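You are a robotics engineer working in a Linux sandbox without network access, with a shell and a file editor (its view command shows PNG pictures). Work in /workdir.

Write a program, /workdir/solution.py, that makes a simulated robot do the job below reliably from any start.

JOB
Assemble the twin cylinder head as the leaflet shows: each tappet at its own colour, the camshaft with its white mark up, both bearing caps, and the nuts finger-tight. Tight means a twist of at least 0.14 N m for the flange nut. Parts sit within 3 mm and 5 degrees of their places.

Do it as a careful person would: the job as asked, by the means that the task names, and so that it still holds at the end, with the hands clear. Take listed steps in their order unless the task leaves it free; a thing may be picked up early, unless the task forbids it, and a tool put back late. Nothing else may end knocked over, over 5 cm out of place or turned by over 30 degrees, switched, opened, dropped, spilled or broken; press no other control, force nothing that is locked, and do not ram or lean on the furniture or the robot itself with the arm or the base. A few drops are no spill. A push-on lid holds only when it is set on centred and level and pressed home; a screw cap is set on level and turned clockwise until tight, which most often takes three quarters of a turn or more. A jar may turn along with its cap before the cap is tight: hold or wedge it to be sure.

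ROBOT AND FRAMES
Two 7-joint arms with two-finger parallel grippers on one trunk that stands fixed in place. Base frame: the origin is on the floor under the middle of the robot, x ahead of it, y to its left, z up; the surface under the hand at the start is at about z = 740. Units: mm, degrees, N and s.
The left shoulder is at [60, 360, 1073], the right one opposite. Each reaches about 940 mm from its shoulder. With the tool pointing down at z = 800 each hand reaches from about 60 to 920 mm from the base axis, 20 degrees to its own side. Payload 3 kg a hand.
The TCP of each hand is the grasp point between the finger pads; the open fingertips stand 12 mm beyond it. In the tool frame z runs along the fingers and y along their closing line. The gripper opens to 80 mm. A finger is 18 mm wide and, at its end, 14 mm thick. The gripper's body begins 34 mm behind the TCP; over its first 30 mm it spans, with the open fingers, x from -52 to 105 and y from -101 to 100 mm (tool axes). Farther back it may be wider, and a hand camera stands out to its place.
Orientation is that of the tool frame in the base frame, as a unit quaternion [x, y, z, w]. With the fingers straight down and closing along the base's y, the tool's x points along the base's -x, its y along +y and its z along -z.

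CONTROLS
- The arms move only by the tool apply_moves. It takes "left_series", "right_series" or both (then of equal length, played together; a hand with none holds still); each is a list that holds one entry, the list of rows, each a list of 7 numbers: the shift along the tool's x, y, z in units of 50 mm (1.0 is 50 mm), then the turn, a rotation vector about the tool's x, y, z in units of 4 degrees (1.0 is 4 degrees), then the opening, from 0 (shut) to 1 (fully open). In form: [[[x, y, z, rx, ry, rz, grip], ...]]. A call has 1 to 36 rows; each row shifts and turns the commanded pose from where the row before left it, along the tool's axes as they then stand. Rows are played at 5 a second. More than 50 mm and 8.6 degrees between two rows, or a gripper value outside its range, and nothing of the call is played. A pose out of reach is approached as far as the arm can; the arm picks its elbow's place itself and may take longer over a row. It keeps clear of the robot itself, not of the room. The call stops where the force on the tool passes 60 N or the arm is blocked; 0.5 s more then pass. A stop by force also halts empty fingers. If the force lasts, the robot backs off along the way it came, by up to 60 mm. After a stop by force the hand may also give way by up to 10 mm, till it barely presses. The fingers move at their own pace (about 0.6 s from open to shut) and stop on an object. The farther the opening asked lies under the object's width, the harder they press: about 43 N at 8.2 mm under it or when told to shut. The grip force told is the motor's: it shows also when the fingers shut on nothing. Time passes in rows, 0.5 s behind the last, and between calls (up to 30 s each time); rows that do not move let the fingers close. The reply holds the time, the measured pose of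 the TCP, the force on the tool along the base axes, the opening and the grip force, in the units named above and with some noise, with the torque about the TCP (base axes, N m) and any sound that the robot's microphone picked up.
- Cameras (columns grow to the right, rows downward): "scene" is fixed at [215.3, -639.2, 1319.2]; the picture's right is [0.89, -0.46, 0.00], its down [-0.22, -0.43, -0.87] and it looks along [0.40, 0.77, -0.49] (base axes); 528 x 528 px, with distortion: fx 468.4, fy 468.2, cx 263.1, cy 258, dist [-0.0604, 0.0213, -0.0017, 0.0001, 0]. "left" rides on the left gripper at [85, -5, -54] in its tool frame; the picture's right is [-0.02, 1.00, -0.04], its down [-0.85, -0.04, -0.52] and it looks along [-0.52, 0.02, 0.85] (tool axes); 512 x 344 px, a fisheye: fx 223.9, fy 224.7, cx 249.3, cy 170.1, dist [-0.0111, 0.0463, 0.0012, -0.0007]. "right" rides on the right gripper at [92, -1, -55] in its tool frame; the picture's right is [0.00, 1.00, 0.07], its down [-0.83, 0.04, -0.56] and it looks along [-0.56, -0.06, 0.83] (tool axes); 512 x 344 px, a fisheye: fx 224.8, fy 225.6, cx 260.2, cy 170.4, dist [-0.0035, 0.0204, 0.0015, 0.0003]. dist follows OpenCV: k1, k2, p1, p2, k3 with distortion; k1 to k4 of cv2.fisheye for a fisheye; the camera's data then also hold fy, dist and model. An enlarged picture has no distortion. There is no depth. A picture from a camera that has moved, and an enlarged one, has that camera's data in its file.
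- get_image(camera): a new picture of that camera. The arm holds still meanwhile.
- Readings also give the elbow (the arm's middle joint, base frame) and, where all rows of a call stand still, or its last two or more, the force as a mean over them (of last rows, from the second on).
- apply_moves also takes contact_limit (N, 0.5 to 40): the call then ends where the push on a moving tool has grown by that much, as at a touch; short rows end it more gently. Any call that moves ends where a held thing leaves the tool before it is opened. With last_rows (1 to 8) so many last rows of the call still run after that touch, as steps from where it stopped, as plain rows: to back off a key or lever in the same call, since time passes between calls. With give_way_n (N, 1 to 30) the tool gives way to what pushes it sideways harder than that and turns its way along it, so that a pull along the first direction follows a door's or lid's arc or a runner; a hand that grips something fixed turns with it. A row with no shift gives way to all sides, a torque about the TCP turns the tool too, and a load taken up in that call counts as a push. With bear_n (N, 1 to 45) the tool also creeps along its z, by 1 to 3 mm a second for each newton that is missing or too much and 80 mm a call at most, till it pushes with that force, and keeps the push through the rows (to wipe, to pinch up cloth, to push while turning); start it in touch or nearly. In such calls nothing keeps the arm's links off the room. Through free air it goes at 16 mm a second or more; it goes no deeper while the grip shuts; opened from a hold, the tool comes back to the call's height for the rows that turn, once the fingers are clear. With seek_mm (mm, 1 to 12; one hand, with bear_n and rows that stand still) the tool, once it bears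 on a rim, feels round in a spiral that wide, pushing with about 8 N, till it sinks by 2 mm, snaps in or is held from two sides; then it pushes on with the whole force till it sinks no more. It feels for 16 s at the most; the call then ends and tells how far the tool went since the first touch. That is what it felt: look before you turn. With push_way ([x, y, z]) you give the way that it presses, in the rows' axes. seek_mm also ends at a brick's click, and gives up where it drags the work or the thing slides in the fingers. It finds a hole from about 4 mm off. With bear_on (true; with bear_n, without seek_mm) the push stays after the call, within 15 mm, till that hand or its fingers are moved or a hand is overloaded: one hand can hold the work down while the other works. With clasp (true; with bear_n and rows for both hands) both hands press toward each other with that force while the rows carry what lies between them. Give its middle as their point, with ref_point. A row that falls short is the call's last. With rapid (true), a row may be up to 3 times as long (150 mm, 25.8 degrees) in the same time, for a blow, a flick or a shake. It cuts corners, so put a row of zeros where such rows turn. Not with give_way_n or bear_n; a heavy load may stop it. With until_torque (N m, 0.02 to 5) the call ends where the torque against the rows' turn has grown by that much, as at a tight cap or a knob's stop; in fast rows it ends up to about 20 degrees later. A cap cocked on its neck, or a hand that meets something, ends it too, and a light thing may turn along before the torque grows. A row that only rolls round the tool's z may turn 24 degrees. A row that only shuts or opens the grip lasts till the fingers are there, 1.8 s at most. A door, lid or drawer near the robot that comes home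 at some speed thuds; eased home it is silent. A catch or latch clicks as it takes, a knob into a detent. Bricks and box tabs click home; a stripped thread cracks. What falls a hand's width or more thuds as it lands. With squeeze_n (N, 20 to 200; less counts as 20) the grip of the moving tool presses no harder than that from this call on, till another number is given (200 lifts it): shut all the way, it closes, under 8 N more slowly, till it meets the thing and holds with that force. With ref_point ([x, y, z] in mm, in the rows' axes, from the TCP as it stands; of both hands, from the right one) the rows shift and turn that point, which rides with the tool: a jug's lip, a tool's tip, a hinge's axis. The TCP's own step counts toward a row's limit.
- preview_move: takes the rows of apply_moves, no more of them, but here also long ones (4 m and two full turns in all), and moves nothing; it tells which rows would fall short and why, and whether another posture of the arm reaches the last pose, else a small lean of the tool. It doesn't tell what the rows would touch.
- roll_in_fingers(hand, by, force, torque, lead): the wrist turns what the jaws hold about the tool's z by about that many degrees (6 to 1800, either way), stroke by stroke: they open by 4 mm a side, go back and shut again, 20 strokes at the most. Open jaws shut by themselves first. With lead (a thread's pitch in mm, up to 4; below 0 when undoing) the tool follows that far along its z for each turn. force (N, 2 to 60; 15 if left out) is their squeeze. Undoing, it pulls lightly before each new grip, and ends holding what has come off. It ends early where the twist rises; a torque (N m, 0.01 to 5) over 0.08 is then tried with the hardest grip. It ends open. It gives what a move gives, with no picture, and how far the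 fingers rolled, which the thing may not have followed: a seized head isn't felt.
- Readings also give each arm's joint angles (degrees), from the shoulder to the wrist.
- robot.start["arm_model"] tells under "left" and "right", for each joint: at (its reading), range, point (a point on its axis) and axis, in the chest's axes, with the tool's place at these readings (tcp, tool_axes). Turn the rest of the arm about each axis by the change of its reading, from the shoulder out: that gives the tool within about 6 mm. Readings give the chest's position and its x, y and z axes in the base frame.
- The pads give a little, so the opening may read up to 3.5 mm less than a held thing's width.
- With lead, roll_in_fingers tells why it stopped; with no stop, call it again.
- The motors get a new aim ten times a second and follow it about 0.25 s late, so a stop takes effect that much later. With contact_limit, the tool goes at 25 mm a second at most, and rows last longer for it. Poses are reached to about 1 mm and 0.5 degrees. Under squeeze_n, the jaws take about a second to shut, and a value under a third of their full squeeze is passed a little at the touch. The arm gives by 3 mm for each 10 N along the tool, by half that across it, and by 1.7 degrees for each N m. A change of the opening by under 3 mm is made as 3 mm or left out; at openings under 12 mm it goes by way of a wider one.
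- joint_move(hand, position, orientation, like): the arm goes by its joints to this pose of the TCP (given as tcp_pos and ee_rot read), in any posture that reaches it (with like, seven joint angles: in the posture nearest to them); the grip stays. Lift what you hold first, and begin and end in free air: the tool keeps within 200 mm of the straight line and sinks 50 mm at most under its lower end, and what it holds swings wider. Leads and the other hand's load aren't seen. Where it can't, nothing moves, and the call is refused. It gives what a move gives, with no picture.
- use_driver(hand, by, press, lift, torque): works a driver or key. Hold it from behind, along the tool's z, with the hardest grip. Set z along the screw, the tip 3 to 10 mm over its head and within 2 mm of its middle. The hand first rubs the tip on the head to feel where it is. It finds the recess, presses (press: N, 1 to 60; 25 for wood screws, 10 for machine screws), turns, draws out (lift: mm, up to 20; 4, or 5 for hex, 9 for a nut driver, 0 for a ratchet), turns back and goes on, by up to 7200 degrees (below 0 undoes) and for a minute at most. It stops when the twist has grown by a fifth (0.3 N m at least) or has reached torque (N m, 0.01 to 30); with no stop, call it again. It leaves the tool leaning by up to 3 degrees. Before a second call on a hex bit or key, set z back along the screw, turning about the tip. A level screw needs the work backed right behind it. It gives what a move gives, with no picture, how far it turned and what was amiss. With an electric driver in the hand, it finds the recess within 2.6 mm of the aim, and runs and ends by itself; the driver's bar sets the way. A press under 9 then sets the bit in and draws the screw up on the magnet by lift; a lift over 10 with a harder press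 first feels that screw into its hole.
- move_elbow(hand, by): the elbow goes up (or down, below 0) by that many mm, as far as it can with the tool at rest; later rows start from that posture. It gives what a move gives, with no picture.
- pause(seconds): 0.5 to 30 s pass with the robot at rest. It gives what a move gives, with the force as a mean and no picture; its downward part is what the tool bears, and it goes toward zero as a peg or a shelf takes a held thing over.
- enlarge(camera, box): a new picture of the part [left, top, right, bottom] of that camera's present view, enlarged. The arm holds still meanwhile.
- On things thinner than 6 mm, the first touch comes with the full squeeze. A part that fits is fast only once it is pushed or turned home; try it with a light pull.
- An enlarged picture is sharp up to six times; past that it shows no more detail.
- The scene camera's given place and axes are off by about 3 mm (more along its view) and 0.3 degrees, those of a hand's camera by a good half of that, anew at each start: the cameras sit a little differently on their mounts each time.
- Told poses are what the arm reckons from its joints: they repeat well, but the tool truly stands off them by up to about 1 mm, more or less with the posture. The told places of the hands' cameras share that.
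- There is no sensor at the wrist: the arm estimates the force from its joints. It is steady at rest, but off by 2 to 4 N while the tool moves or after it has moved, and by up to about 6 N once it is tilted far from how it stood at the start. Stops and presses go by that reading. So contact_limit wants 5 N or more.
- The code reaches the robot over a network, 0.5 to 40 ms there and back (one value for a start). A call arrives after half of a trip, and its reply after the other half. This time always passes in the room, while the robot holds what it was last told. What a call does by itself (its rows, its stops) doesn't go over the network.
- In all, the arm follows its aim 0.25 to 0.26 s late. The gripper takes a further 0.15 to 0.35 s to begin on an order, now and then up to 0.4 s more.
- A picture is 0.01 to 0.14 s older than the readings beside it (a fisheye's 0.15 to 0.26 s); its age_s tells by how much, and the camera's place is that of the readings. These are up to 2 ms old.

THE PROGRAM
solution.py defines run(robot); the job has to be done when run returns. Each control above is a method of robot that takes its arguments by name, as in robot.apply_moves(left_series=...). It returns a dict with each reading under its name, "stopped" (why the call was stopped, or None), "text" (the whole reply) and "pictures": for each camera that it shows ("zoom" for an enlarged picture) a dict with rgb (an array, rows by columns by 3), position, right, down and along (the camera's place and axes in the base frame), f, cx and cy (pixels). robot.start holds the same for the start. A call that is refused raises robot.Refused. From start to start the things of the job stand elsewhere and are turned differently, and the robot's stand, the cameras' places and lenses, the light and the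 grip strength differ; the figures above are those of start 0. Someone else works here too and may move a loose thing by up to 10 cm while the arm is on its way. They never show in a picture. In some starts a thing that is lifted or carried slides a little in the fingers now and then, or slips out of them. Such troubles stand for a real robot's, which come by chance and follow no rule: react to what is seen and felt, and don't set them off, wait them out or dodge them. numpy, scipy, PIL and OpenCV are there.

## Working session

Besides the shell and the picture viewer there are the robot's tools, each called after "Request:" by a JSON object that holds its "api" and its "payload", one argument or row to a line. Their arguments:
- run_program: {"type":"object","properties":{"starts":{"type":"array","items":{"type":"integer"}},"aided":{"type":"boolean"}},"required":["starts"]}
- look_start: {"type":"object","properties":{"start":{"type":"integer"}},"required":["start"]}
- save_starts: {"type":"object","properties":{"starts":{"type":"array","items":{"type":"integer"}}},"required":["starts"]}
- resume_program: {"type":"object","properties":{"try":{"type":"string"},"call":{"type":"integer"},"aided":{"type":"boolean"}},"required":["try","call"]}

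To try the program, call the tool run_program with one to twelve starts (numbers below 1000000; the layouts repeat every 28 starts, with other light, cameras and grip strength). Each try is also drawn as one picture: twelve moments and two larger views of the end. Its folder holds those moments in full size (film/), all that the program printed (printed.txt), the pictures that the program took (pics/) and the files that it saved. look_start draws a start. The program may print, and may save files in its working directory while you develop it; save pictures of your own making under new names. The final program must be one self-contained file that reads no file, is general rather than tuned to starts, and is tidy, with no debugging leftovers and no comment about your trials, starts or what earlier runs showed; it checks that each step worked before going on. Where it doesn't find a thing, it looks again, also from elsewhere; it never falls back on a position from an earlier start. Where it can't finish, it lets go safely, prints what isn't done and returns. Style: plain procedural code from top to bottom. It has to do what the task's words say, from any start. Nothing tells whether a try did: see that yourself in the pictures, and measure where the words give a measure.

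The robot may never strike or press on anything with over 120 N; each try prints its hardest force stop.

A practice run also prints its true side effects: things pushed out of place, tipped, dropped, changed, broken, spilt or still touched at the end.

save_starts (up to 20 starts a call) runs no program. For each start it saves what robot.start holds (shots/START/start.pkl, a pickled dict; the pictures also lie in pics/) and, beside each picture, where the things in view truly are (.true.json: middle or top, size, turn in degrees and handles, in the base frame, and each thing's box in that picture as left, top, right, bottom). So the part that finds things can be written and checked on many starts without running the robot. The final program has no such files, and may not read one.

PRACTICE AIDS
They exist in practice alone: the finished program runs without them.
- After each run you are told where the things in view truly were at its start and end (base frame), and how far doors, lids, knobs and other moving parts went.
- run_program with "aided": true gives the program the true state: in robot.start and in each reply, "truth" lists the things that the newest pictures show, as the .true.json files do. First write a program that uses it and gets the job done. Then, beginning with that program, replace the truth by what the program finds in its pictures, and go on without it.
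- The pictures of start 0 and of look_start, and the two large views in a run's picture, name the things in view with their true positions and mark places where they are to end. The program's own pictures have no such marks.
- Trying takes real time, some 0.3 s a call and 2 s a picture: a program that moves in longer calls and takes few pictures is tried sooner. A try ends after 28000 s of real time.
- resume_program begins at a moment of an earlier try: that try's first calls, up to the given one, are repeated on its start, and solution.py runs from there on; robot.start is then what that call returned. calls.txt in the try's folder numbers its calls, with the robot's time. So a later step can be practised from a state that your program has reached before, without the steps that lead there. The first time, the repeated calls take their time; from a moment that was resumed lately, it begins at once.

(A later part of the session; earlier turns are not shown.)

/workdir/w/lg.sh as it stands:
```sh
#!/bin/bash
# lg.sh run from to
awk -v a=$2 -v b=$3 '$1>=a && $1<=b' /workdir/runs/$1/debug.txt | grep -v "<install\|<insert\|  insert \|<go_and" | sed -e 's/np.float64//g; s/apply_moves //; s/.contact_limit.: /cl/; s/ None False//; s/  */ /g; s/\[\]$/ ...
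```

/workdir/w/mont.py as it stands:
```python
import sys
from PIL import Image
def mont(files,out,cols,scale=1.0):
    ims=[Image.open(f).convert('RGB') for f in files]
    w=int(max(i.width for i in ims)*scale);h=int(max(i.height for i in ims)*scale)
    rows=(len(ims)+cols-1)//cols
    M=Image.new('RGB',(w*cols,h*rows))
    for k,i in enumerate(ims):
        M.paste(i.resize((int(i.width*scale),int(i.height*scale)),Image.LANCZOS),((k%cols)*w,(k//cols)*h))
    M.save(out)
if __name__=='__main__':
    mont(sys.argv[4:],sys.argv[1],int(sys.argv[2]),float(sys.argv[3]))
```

```bash
cd /workdir && w/lg.sh 058_start418 160 215 170 | grep -v "refit\|survey"; echo; w/lg.sh 058_start412 421 428 260; echo; w/lg.sh 058_start396 407 413 260;  w/lg.sh 058_start396 447 452 260; w/lg.sh 058_start396 478 495 220
```

```text
 161 287 travel right P([ 696.1 -221.3 1074.7] y100.0 t156.0) -> True 
 163 287 identify [ 767.63 -273.28 738.15] 30 -> (cap,P([ 766.8 -275. 748.7] y72.6 t90.9)) [1.2s]
 163 287 pick ({cap P([ 766.8 -275. 748.7] y72.6 t90.9) False None}) seat
 164 287 plan_grip ({cap P([ 766.8 -275. 748.7] y72.6 t90.9) False None}) seat -> right P([ 787.6 -281.5 753. ] y162.6 t179.1) w29.7 c36.2 
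 165 294 travel right P([ 787.3 -282.4 813. ] y162.6 t179.1) -> True 
 166 294 identify [ 766.82 -274.98 737.57] 10 -> (cap,P([ 765.3 -273. 749.5] y72.6 t89.9)) 
 166 294 look_again right {cap P([ 766.8 -275. 748.7] y72.6 t90.9) False None} -> True 
 167 294 plan_grip ({cap P([ 765.7 -273.1 749.9] y72.6 t89.9) False None}) seat -> right P([ 786.4 -279.6 754.4] y162.6 t179.9) w29.6 c35.2 
 168 296 travel right P([ 786.4 -279.5 814.4] y162.6 t179.9) -> True 
 170 301 shut 19.3 30.3
 171 301 measure_held right -> True 
 171 301 <pick -> right [2.3s]
 171 301 line_up right seat
 171 301 <line_up -> None 
 171 301 set_down right seat
 173 309 travel right P([ 490. -380. 798.9] y150.0 t153.0) -> True 
 174 312 * {cl8} [490.2, -379.7, 764.3] F [2.2, 0.4, -0.4] gap 19.3 
 176 315 * {cl8} [494.4, -372.2, 765.4] F [2.2, 2.9, 1.7] gap 27.4 ["stopped in row 7 (right hand): the force on the tool changed by as much as was asked; the commanded p
 177 318 forget {cap P([ 470.6 -369.8 761.7] y59.9 t63.1) False None} -> None 
 177 318 <set_down -> None 
 177 318 go_and_see [ 470.57 -369.81 1158.15] [ 470.57 -369.81 738.15]
 179 325 travel right P([ 527.6 -367.3 1074.7] y-0.0 t156.0) -> True 
 181 325 identify [ 467.25 -362.65 738.15] 30 -> (cap,P([ 469.5 -364.6 748.6] y63.8 t89.9)) [1.2s]
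 181 325 pick ({cap P([ 469.5 -364.6 748.6] y63.8 t89.9) False None}) seat
 182 325 plan_grip ({cap P([ 469.5 -364.6 748.6] y63.8 t89.9) False None}) seat -> right P([ 489. -374.2 753. ] y-26.2 t179.9) w29.6 c34.5 [1.4s]
 183 332 travel right P([ 489.1 -374.1 813. ] y-26.2 t179.9) -> True 
 184 332 identify [ 469.52 -364.65 737.72] 10 -> (cap,P([ 471.7 -365.8 750. ] y63.9 t90.1)) 
 184 332 look_again right {cap P([ 469.5 -364.6 748.6] y63.8 t89.9) False None} -> True 
 185 332 plan_grip ({cap P([ 471.6 -365.7 750.3] y63.9 t90.2) False None}) seat -> right P([ 491.1 -375.3 754.6] y-26.1 t179.8) w29.6 c34.0 [1.2s]
 186 336 travel right P([ 491. -375.4 814.6] y-26.1 t179.8) -> True 
 188 340 shut 19.3 30.8
 189 340 measure_held right -> True 
 189 340 <pick -> right [3.4s]
 189 340 line_up right seat
 189 340 <line_up -> None 
 189 340 set_down right seat
 191 344 travel right P([ 490. -380. 798.9] y-30.0 t153.0) -> True 
 192 347 * {cl8} [490.2, -380.5, 764.0] F [1.0, 1.2, -1.1] gap 19.3 
 194 351 * {cl8} [493.5, -375.9, 765.4] F [3.7, 1.2, 2.7] gap 27.4 ["stopped in row 6 (right hand): the force on the tool changed by as much as was asked; the commanded p
 195 354 forget {cap P([ 471.3 -371.7 760.6] y59.9 t62.9) False None} -> None 
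 195 354 <set_down -> None 
 195 354 go_and_see [ 471.29 -371.69 1158.15] [ 471.29 -371.69 738.15]
 197 357 travel right P([ 528.3 -369.1 1074.7] y-0.0 t156.0) -> True 
 199 357 identify [ 466.11 -363.9 738.15] 30 -> (cap,P([ 468.5 -367.1 748.6] y62.5 t90.0)) [1.1s]
 199 357 pick ({cap P([ 468.5 -367.1 748.6] y62.5 t90.0) False None}) seat
 200 357 plan_grip ({cap P([ 468.5 -367.1 748.6] y62.5 t90.0) False None}) seat -> right P([ 449.2 -357.1 753. ] y-27.5 t180.0) w29.6 c34.5 [1.3s]
 201 364 travel right P([ 449.2 -357.1 813. ] y-27.5 t180.0) -> True 
 202 364 identify [ 468.53 -367.07 737.71] 10 -> (cap,P([ 470.6 -367.8 749.9] y62.5 t90.0)) 
 202 364 look_again right {cap P([ 468.5 -367.1 748.6] y62.5 t90.0) False None} -> True 
 203 364 plan_grip ({cap P([ 470.3 -367.6 750.3] y62.6 t90.1) False None}) seat -> right P([ 451. -357.6 754.7] y-27.4 t179.9) w29.6 c34.0 [1.2s]
 204 367 travel right P([ 450.9 -357.7 814.7] y-27.4 t179.9) -> True 
 206 372 shut 19.3 31.4
 207 372 measure_held right -> True 
 207 372 <pick -> right [3.2s]
 207 372 line_up right seat
 207 372 <line_up -> None 
 207 372 set_down right seat
 209 376 travel right P([ 460. -350. 798.9] y-0.0 t153.0) -> True 
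 210 379 * {cl8} [459.8, -350.6, 764.1] F [1.8, -0.6, 0.1] gap 19.3 
 212 382 * {cl8} [459.5, -340.0, 765.2] F [1.1, -0.9, 3.0] gap 27.1 ["stopped in row 7 (right hand): the force on the tool changed by as much as was asked; the commanded 
 213 386 forget {cap P([ 482.5 -352.6 760.5] y89.7 t63.4) False None} -> None 
 213 386 <set_down -> None 
 213 386 go_and_see [ 482.49 -352.58 1158.15] [ 482.49 -352.58 738.15]
 215 389 travel right P([ 539.5 -350. 1074.7] y-0.0 t156.0) -> True 

 421 830 travel right P([ 664.1 -25.4 1073.2] y140.0 t156.0) -> True 
 423 830 identify [715.68 -69.04 734.27] 30 -> (cap,P([701.9 -54.4 744.9] y138.2 t90.1)) [1.1s]
 423 830 <survey -> None [1.4s]
 423 830 pick ({cap P([ 880.3 -158.3 743.6] y11.2 t0.2) False None},{cap P([701.9 -54.4 744.9] y138.2 t90.1) False None}) seat
 424 830 preview: right hand would fall short: row 6, 7, 8, 9, 10 (row 6: joint 1 at its end (1 is at the shoulder); short by 11.0 mm and 3.0 degrees; another posture of the arm reaches the last pose)
 425 830 plan_grip ({cap P([ 880.3 -158.3 743.6] y11.2 t0.2) False None},{cap P([701.9 -54.4 744.9] y138.2 t90.1) False None}) seat -> right P([715.3 -39.4 751. ] y48.2 t168.0) w29.3 c37.4 [2.1s]
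 426 836 ! short right [-40.98 10.46 227.54] 79.6 [163.7, -68.9, -88.8, 79.9, -84.7, 103.5, -60.7] 
 426 836 travel right P([715.4 -39.5 811. ] y48.2 t168.0) -> False 
 426 836 <pick -> None [2.2s]
 426 836 pick ({cap P([ 880.3 -158.3 743.6] y11.2 t0.2) False None},{cap P([701.9 -54.4 744.9] y138.2 t90.1) False None}) seat
 427 845 travel right P([ 330. -520. 1122.9] y-0.0 t180.0) -> True 
 428 845 plan_grip ({cap P([ 880.3 -158.3 743.6] y11.2 t0.2) False None},{cap P([701.9 -54.4 744.9] y138.2 t90.1) False None}) seat -> left P([687.6 -70.4 749.5] y48.2 t179.9) w29.3 c38.5 [2.4s]

 407 767 * {cl8} [353.0, 152.3, 760.6] F [-2.1, 3.4, -1.0] gap 26.5 ['stops so far: 1, the hardest at 61 N', "stopped in row 10 (right hand): the force on the tool changed by as much as was asked; the commanded pose now lies on the row's line, as far along as 
 408 770 ! short right [-13.14 6.07 -4.16] 1.1 [28.9, 36.2, 25.6, 114.5, 19.5, 39.0, -26.0] ['stops so far: 1, the hardest at 61 N']
 409 772 ! short right [-12.34 5.97 -2.46] 1.0 [28.8, 36.1, 25.7, 114.5, 19.6, 39.3, -25.9] ['stops so far: 1, the hardest at 61 N']
 409 772 forget {cap P([327.1 143.5 757.1] y150.4 t63.1) False None} -> None 
 409 772 <set_down -> None 
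 409 772 survey 
 409 772 go_and_see [ 327.11 143.49 1155.67] [327.11 143.49 735.67]
 411 776 ! short right [ 20.94 -13.67 6.59] 1.6 [36.0, 17.6, 14.9, 93.3, 13.8, 84.2, 49.0] ['stops so far: 1, the hardest at 61 N']
 411 776 travel right P([ 383.8 141.7 1074.8] y-0.0 t156.0) -> False 
 413 778 travel right P([ 395.6 166.5 1088.4] y20.0 t168.0) -> True 
 447 844 ! short right [-12.81 6.17 -4.01] 1.0 [12.9, 42.6, 41.5, 115.3, -0.4, 36.8, -12.8] ['stops so far: 1, the hardest at 61 N']
 448 845 ! short right [-11.21 6.07 -1.31] 0.8 [12.8, 42.3, 41.6, 115.4, -0.3, 37.0, -12.7] ['stops so far: 1, the hardest at 61 N']
 448 845 forget {cap P([348. 179.1 756.7] y150.4 t63.5) False None} -> None 
 448 845 <set_down -> None 
 448 845 survey 
 448 845 go_and_see [ 347.99 179.08 1155.67] [347.99 179.08 735.67]
 450 849 ! short right [ 20.79 -13.06 5.54] 1.5 [27.5, 24.1, 29.8, 84.8, -2.4, 80.3, 57.5] ['stops so far: 1, the hardest at 61 N']
 450 849 travel right P([ 420.2 177.3 1088.4] y-0.0 t168.0) -> False 
 451 857 travel right P([ 329.9 -520. 1123.1] y-0.0 t180.0) -> True 
 479 913 travel left P([ 390.8 196.1 1074.2] y-0.0 t156.0) -> True 
 481 913 identify [321. 246.98 735.67] 30 -> (cap,P([325.2 257. 744.3] y157.7 t0.2)) [1.4s]
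 481 913 <survey -> None [1.7s]
 481 913 pick ({cap P([325.2 257. 744.3] y157.7 t0.2) False None}) seat
 482 919 ! short left [-8.76 -0.92 -2.3 ] 1.3 [21.0, -62.6, -38.2, 149.7, -33.2, 87.3, 4.0] ['stops so far: 2, the hardest at 72 N']
 482 919 travel left P([ 329.7 520. 1123.1] y-0.0 t180.0) -> False 
 483 919 plan_grip ({cap P([325.2 257. 744.3] y157.7 t0.2) False None}) seat -> right P([325.2 257. 753.2] y67.7 t179.9) w30.5 c0.5 
 485 929 travel right P([325.3 256.9 813.2] y67.7 t179.9) -> True 
 486 929 identify [325.17 256.99 735. ] 10 -> (cap,P([324.3 256.9 744. ] y157.7 t0.1)) 
 486 929 refit cap 0.79 (([0.03,0.07,-0.1]),([0.06,-0.03,-0.]))
 486 929 look_again right {cap P([325.2 257. 744.3] y157.7 t0.2) False None} -> True 
 487 929 plan_grip ({cap P([324.4 257. 743.9] y157.7 t0.2) False None}) seat -> right P([324.4 257. 752.9] y67.7 t180.0) w30.5 c-1.5 
 488 931 travel right P([324.4 257. 812.9] y67.7 t180.0) -> True 
 490 936 shut 20.0 65.4
 491 936 refit cap 0.70 (([-0.06,-0.05,-0.38]),([0.02,0.34,-0.1]))
 491 936 measure_held right -> True 
 491 936 <pick -> right [1.7s]
 491 936 line_up right seat
 493 938 * {} [326.6, 254.2, 810.2] F [-0.3, 2.4, 0.4] gap 0.0 ['stops so far: 2, the hardest at 72 N', 'stopped in row 6 (right hand): the held thing left the tool; the commanded pose is now the measured one']
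 493 938 travel right P([ 508.7 -144.1 920.5] y-4.4 t179.6) -> False 
 493 938 measure_held right -> False 
 493 938 <line_up -> None 
 493 938 set_down right seat
 493 938 forget {cap P([326.5 253.8 800.7] y157.3 t0.2) False None} -> None 
 493 938 <set_down -> None 
 493 938 survey 
 493 938 go_and_see [ 326.49 253.79 1155.67] [326.49 253.79 735.67]
 495 943 * heard : thud
 495 943 travel right P([ 379.1 232.7 1074.8] y-20.0 t156.0) -> True 
```

```bash
cd /workdir && rm -f w/m.png && cd runs/058_start418 && python3 /workdir/w/mont.py /workdir/w/m.png 5 0.55 $(ls o01[6-9]*.jpg | head -15)
```

```text
(no output)
```

View /workdir/w/m.png

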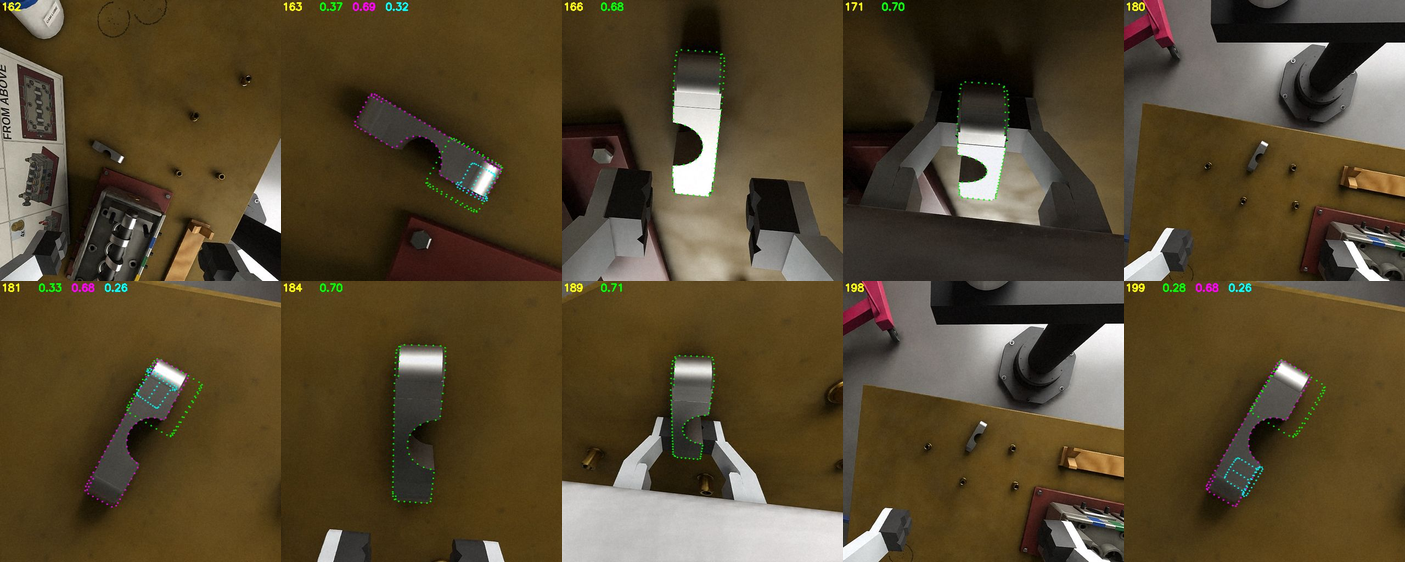

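```bash
cd /workdir && grep -n "stops so far" runs/058_start412/debug.txt | head -2 | cut -c1-500; grep -n "stops so far" runs/058_start396/debug.txt | head -2 | cut -c1-500;  grep -n "stops so far: 2" runs/058_start396/debug.txt | head -2 | cut -c1-500; head -3 runs/058_start412/joints.txt; sed -n 1,80p w/debug.py | grep -n "short\|joints" 
```

```text
714: 501   998        * apply_moves {} [698.6, -46.3, 813.7] F [-2.7, 0.3, -2.5] gap 27.4 ['stops so far: 1, the hardest at 61 N', 'stopped in row 5 (right hand): the force on the tool passed its limit at 61 N (the readings are from after the stop); the commanded pose is now the measured one']
741: 516  1023        * apply_moves {'contact_limit': 8} [730.1, -79.6, 762.8] F [-0.1, 1.3, -1.3] gap 19.2 ['stops so far: 1, the hardest at 61 N']
534: 390   735        * apply_moves {} [364.1, 143.9, 811.7] F [-3.2, 1.5, -1.5] gap 26.2 ['stops so far: 1, the hardest at 61 N', 'stopped in row 5 (right hand): the force on the tool passed its limit at 61 N (the readings are from after the stop); the commanded pose is now the measured one']
561: 405   763        * apply_moves {'contact_limit': 8} [339.0, 160.2, 761.4] F [-1.6, 1.4, 2.3] gap 18.4 ['stops so far: 1, the hardest at 61 N']
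657: 470   895        * apply_moves {} [368.8, 142.8, 811.3] F [1.3, -1.0, -0.4] gap 26.5 ['stops so far: 2, the hardest at 72 N', 'stopped in row 4 (left hand): the force on the tool passed its limit at 72 N (the readings are from after the stop); the commanded pose is now the measured one']
681: 482   919            ! short left [-8.76 -0.92 -2.3 ] 1.3 [21.0, -62.6, -38.2, 149.7, -33.2, 87.3, 4.0] ['stops so far: 2, the hardest at 72 N']
[4, 'apply_moves', 'left', [0.4, -24.7, -1.9, 139.8, -0.9, 64.9, -0.9], [3.1, 362.8, 1395.0], [473.7, 371.7, 1099.2], [0.0, 1.0, 0.0, 0.0]]
[7, 'apply_moves', 'right', [19.8, -2.0, 7.1, 116.0, 0.3, 66.0, 26.8], [123.0, -326.0, 1392.0], [544.5, -113.1, 1103.3], [0.0, 1.0, 0.0, 0.0]]
[9, 'apply_moves', 'right', [-5.4, -48.4, -20.1, 150.3, -15.3, 76.8, -15.5], [-126.9, -371.1, 1341.0], [330.0, -519.6, 1123.6], [0.0, 1.0, 0.0, 0.0]]
56:    if not r and not reply['stopped'] and not resync: _log('  ! short', arm.hand, (arm.tool - aim)[:3, 3], round(turn_between(arm.tool, aim), 1), reply[arm.hand + '_joint angles'], reply['text'].split('chest axes')[-1].split('\n')[1:])
```

View /workdir/runs/058_start396/film.png

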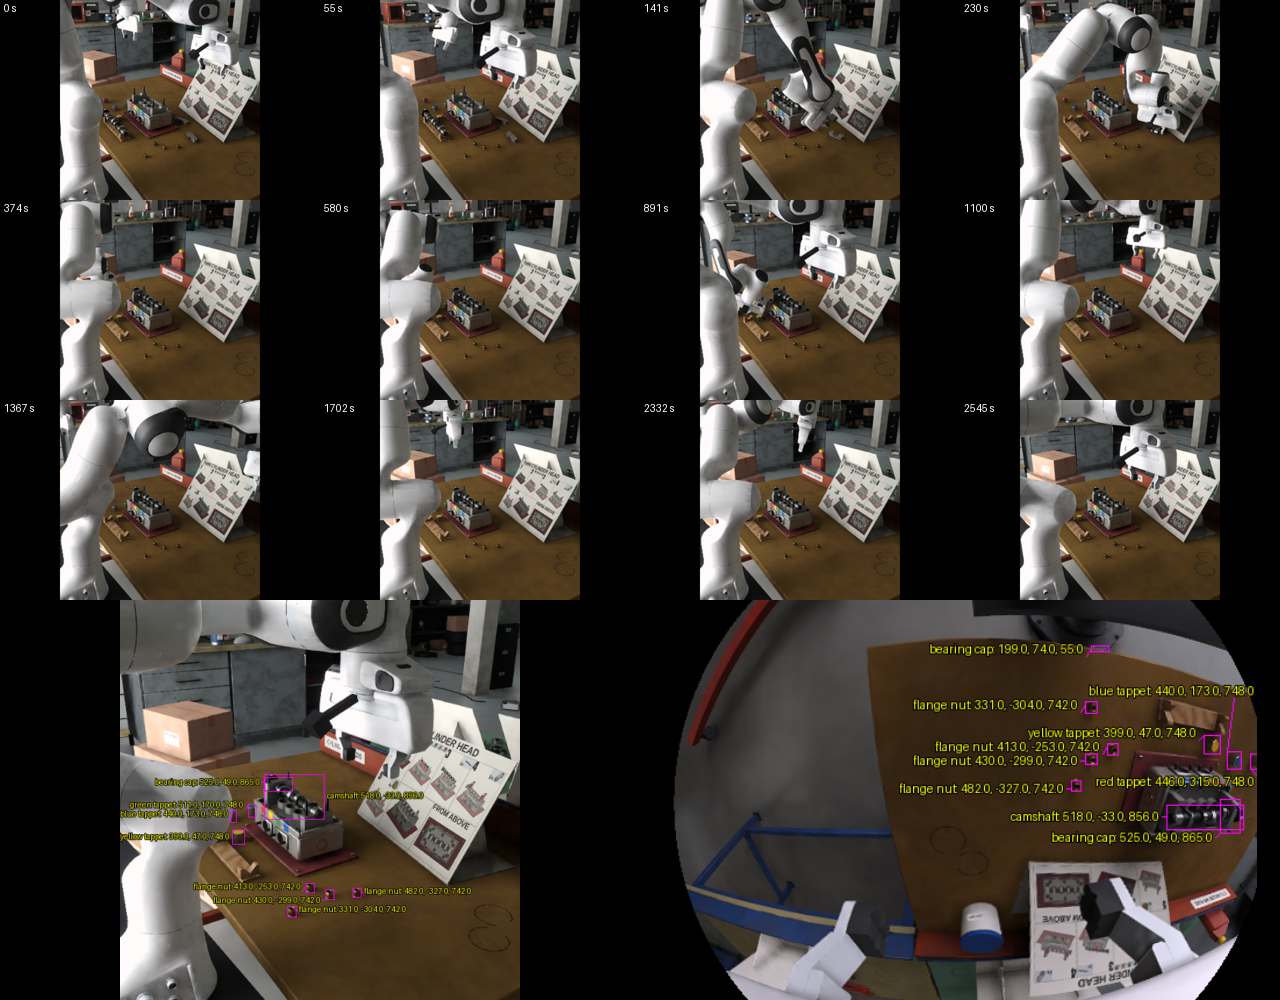

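```bash
cd /workdir && wc -l src/*.py && cat w/build.sh && cat src/g_plan.py
```

```text
   97 src/a_geometry.py
  206 src/b_models.py
  212 src/c_vision.py
  371 src/d_finding.py
  299 src/e_motion.py
  204 src/f_survey.py
  174 src/g_plan.py
  392 src/h_handle.py
   81 src/z_run.py
 2036 total
#!/bin/bash
cd /workdir; cat src/*.py > solution.py; for f in "$@"; do cat w/$f.py >> solution.py; done; python3 -c "import solution"
# ---------------------------------------------------------------- planning a grip

HOVER = 60
LEAD = 1.25
ENTRY = {"tappet": 14.5, "camshaft": 15.5, "cap": 33.7, "nut": 15.7}  # a part engages this high over its seat
GUIDED = {"tappet": 7, "camshaft": 2, "cap": 20, "nut": 11}  # and may be let go from this high
# Where room is short, a grip makes do with less play beside the part and with a shift off its middle, at a cost.
LEEWAYS = ((5, (0, 0, 0), 0), (2.2, (0, 0, 0), 2), (2.2, (0, 0, 3), 8), (2.2, (4, 0, 2.5), 10), (2.2, (-4, 0, 2.5), 10))


def list_seats(world):
    """The parts' places in the leaflet's order, each with all poses at which its part fits."""
    places = [("tappet", colour, (x, 0, FLOOR_Z + 0.5 + TAPPET_HEIGHT / 2), 15)
              for x, colour in zip(BORE_X, world.colours)]
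    places += [("camshaft", None, (0, 0, SADDLE_Z), 360)]
    places += [("cap", None, (x, 0, SADDLE_Z + 0.3 + CAP_HEIGHT / 2), 180) for x in (-SADDLE_X, SADDLE_X)]
    places += [("nut", None, (x, y, SADDLE_Z + 0.6 + CAP_HEIGHT + NUT_HEIGHT / 2), 15)
               for x in (-SADDLE_X, SADDLE_X) for y in (STUD_Y, -STUD_Y)]
    return [SimpleNamespace(kind=kind, colour=colour, part=None, done=False, offset=np.eye(4),
                            poses=[world.head @ frame(np.multiply(place, world.scale), yaw)
                                   for yaw in range(0, 360, step)])
            for kind, colour, place, step in places]


def twists_for(world, part, point, across, yaw):
    """How far askew the hand may stand to a pinch; the part then turns into line as the fingers shut.

    A cap does not do so from its ends, and no pad may run toward its arch, where it would jam.
    """
    if part.kind == "camshaft" or part.kind == "cap" and abs(across[1]) > 0.5:
        return [0]
    twists = [0, -20, 20, -35, 35] if part.kind == "cap" or abs(part.pose[2, 2]) < 0.85 else [0]
    along_head = wrap(heading(world.head) - yaw, 90)
    if abs(along_head) <= max(twists) + 15:
        twists.append(along_head)
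    return [twist for twist in twists if twist * point[1] * abs(across[2]) * part.pose[2, 0] > -1]


def pinches(world, part):
    """Ways to pinch a part: a cost, the point between the pads, their closing line's yaw and roll, a twist."""
    up = part.pose[2, 2]
    endwise = [(5, (0, 0, 0), side * UP) for side in (-1, 1)]
    if part.kind == "tappet":
        ways = [(0, (0, 0, 8 * up), across) for across in ring(1, 0, count=24)] + endwise
    elif part.kind == "nut":
        ways = [(k % 2 * 1.5, (0, 0, 2.5 * up), across)
                for k, across in enumerate(ring(1, 0, count=12, phase=30))] + endwise
    elif part.kind == "camshaft":
        ways = [(cost, (x, 0, 0), across) for x, cost in ((0, 0), (-40, 2), (-135, 35), (101, 45))
                for across in ring(1, 0, count=24)[:, [2, 0, 1]]]
    else:
        ways = [(abs(y) / 8, (0, y, 4 * up), across) for across in ring(1, 0, count=4)[:, [0, 2, 1]]
                for y in ((-20, 20) if abs(across[2]) > 0.5 else (0, -20, 20, -27, 27))]
        ways += [(4, (0, 0, 4 * up), (0, side, 0)) for side in (-1, 1)]
    result = []
    for cost, point, across in ways:
        x, y, z = part.pose[:3, :3] @ across
        yaw, roll = np.degrees([np.arctan2(-x, y), np.arcsin(np.clip(z, -1, 1))])
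        result += [(cost + abs(twist) / 8 + (twist != 0), apply(part.pose, np.multiply(point, world.scale)),
                    yaw, roll, twist) for twist in twists_for(world, part, point, across, yaw) if abs(roll) < 35]
    return result


def span(model, held):
    """How wide a held part is between the pads."""
    points = apply(held, model["edges"][:, :3])
    return 2 * abs(points[(abs(points[:, 0]) < 9.5) & (points[:, 2] < 12.5), 1]).max(initial=0)


def table_lean(kind, held):
    """The pitch and roll, as far as the table allows, that bring a held part nearest to upright."""
    up = held[:3, 2]
    level = np.cross(held[:3, 0 if kind == "camshaft" else 1], (0, 1, 0))
    if kind in ("cap", "camshaft") and np.linalg.norm(level) > 0.7 and up[2] > -0.3:
        up = (0, np.copysign(1, up[1]), 0) - np.sign(level[2]) * level
    return np.clip(lean_for(up), (-26, -27), (42, 27))


def drawn_back(tool, by=HOVER):
    """The hand's pose farther up, along the faces of its pads."""
    return shifted(tool, by * unit(UP - tool[2, 1] * tool[:3, 1]))


def distrust(world, arm, pose):
    """A cost for poses like those at which this hand has failed."""
    count = sum(other is arm and distance(pose, failed) < 40 and turn_between(pose, failed) < 25
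                for other, failed in world.failures)
    return (0, 3, 10, 40, np.inf)[min(count, 4)]


def by_the_end(held):
    """Whether this grip is too far from the part's middle to carry it."""
    return np.linalg.norm(held[:3, 3]) > 80


def plan_seating(world, arm, part, held, seat):
    """The cost of seating a part that is held like this, and its pose there, or None if it cannot be done."""
    if angle_between(held[:3, 2], -UP) > 50 or by_the_end(held) or part.colour != seat.colour:
        return np.inf, None
    body, options = body_of(arm, span(part.model, held) + 6), []
    for pose in seat.poses:
        tool = shifted(pose @ inverse(held), (GUIDED[part.kind] - 2) * world.scale * UP)
        effort = strain(arm, tool)
        if effort < (1.4 if arm.part else 1):
            turn = turn_between(arm.aim, tool) / 60 if arm.part else 0
            options.append((4 * effort + turn + distrust(world, arm, tool), pose, tool))
    best = np.inf, None
    for cost, pose, tool in sorted(options, key=lambda option: option[0]):
        if cost >= best[0] - 0.5:
            break
        room = room_for(world, arm, body, tool, part)
        cost += max(0, 5 - room) / 2
        if room > (-0.5 if arm.part else 1) and cost < best[0]:
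            best = cost, pose
    return best


def list_grips(world, part):
    """Every grip on a part that an arm can reach, with a first guess at its cost."""
    grips = []
    pitches = (0, 12, -12, 24, -24, 34, -30, 42, -38, 49, 55)
    for (cost, point, yaw, roll, twist), pitch in itertools.product(pinches(world, part), pitches):
        below = {"nut": 5.5, "camshaft": 10 - abs(roll) / 7}.get(part.kind, 7) * world.scale
        depth = frame(max(3, (below - 9 * abs(np.sin(np.radians(pitch)))) / np.cos(np.radians(pitch))) * UP - TIPS)
        held = inverse(tool_frame(point, yaw, pitch, roll) @ depth) @ part.pose
        tool = tool_frame(point, yaw + twist, pitch, 0 if part.kind == "nut" and abs(roll) < 15 else roll) @ depth
        width = span(part.model, inverse(tool) @ part.pose)
        tilt_left = angle_between((tool_frame(point, 0, *table_lean(part.kind, held)) @ held)[:3, 2], UP)
        cost += (max(pitch, -2 * pitch) + abs(roll)) / 12 + tilt_left / 3
        shifts = apply(frame(yaw=yaw + twist), [shift for _, shift, _ in LEEWAYS])
        for arm in world.arms:
            effort = strain(arm, tool)
            if effort < 1 and width < 77.5:
                detour = turn_between(arm.aim, tool) / 70 + (distance(arm.aim, arm.parking) < 30)
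                total = cost + 4 * effort + detour + distrust(world, arm, tool)
                grips += [SimpleNamespace(arm=arm, part=part, tool=shifted(tool, shift), cost=total + extra,
                                          held=shifted(held, -shift @ tool[:3, :3]), checked=False,
                                          opening=min(80, width + 2 * margin))
                          for (margin, _, extra), shift in zip(LEEWAYS, shifts)]
    return grips


def further_cost(world, seat, grip):
    """What a grip costs in room, in sight of the part and in the work that follows."""
    arm, part = grip.arm, grip.part
    body = body_of(arm, grip.opening)
    room = room_for(world, arm, body, grip.tool, part)
    if room < 1 or any(room_for(world, arm, body, drawn_back(grip.tool, by), part, 1) < 0.5 for by in (12, 25)):
        return np.inf
    view = dict(arm.lens, pose=drawn_back(grip.tool) @ arm.mount, screens=known_things(world, part))
    unseen = 1 - in_sight(view, apply(part.pose, part.model["edges"][::5, :3]) + UP).mean()
    cost, seated = plan_seating(world, arm, part, grip.held, seat)
    return (10 - room) / 3 + 12 * unseen + (12 if seated is None else cost)


def plan_grip(world, parts, seat):
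    """The cheapest grip that the robot can carry out; parts that allow none have to be found anew."""
    grips = [grip for part in parts for grip in list_grips(world, part)]
    while grips:
        grips.sort(key=lambda grip: -grip.cost)
        grip = grips.pop()
        if not grip.checked:
            grip.cost, grip.checked = grip.cost + further_cost(world, seat, grip) - 1.5, True
            grips += [grip] if np.isfinite(grip.cost) else []
        elif can_follow(world, grip.arm, grip.tool):
            return grip
        else:
            grips = [other for other in grips if other.arm is not grip.arm or other.part is not grip.part
                     or turn_between(other.tool, grip.tool) > 10]
    for part in parts:
        forget(world, part, doubtful=True)
    return None
```

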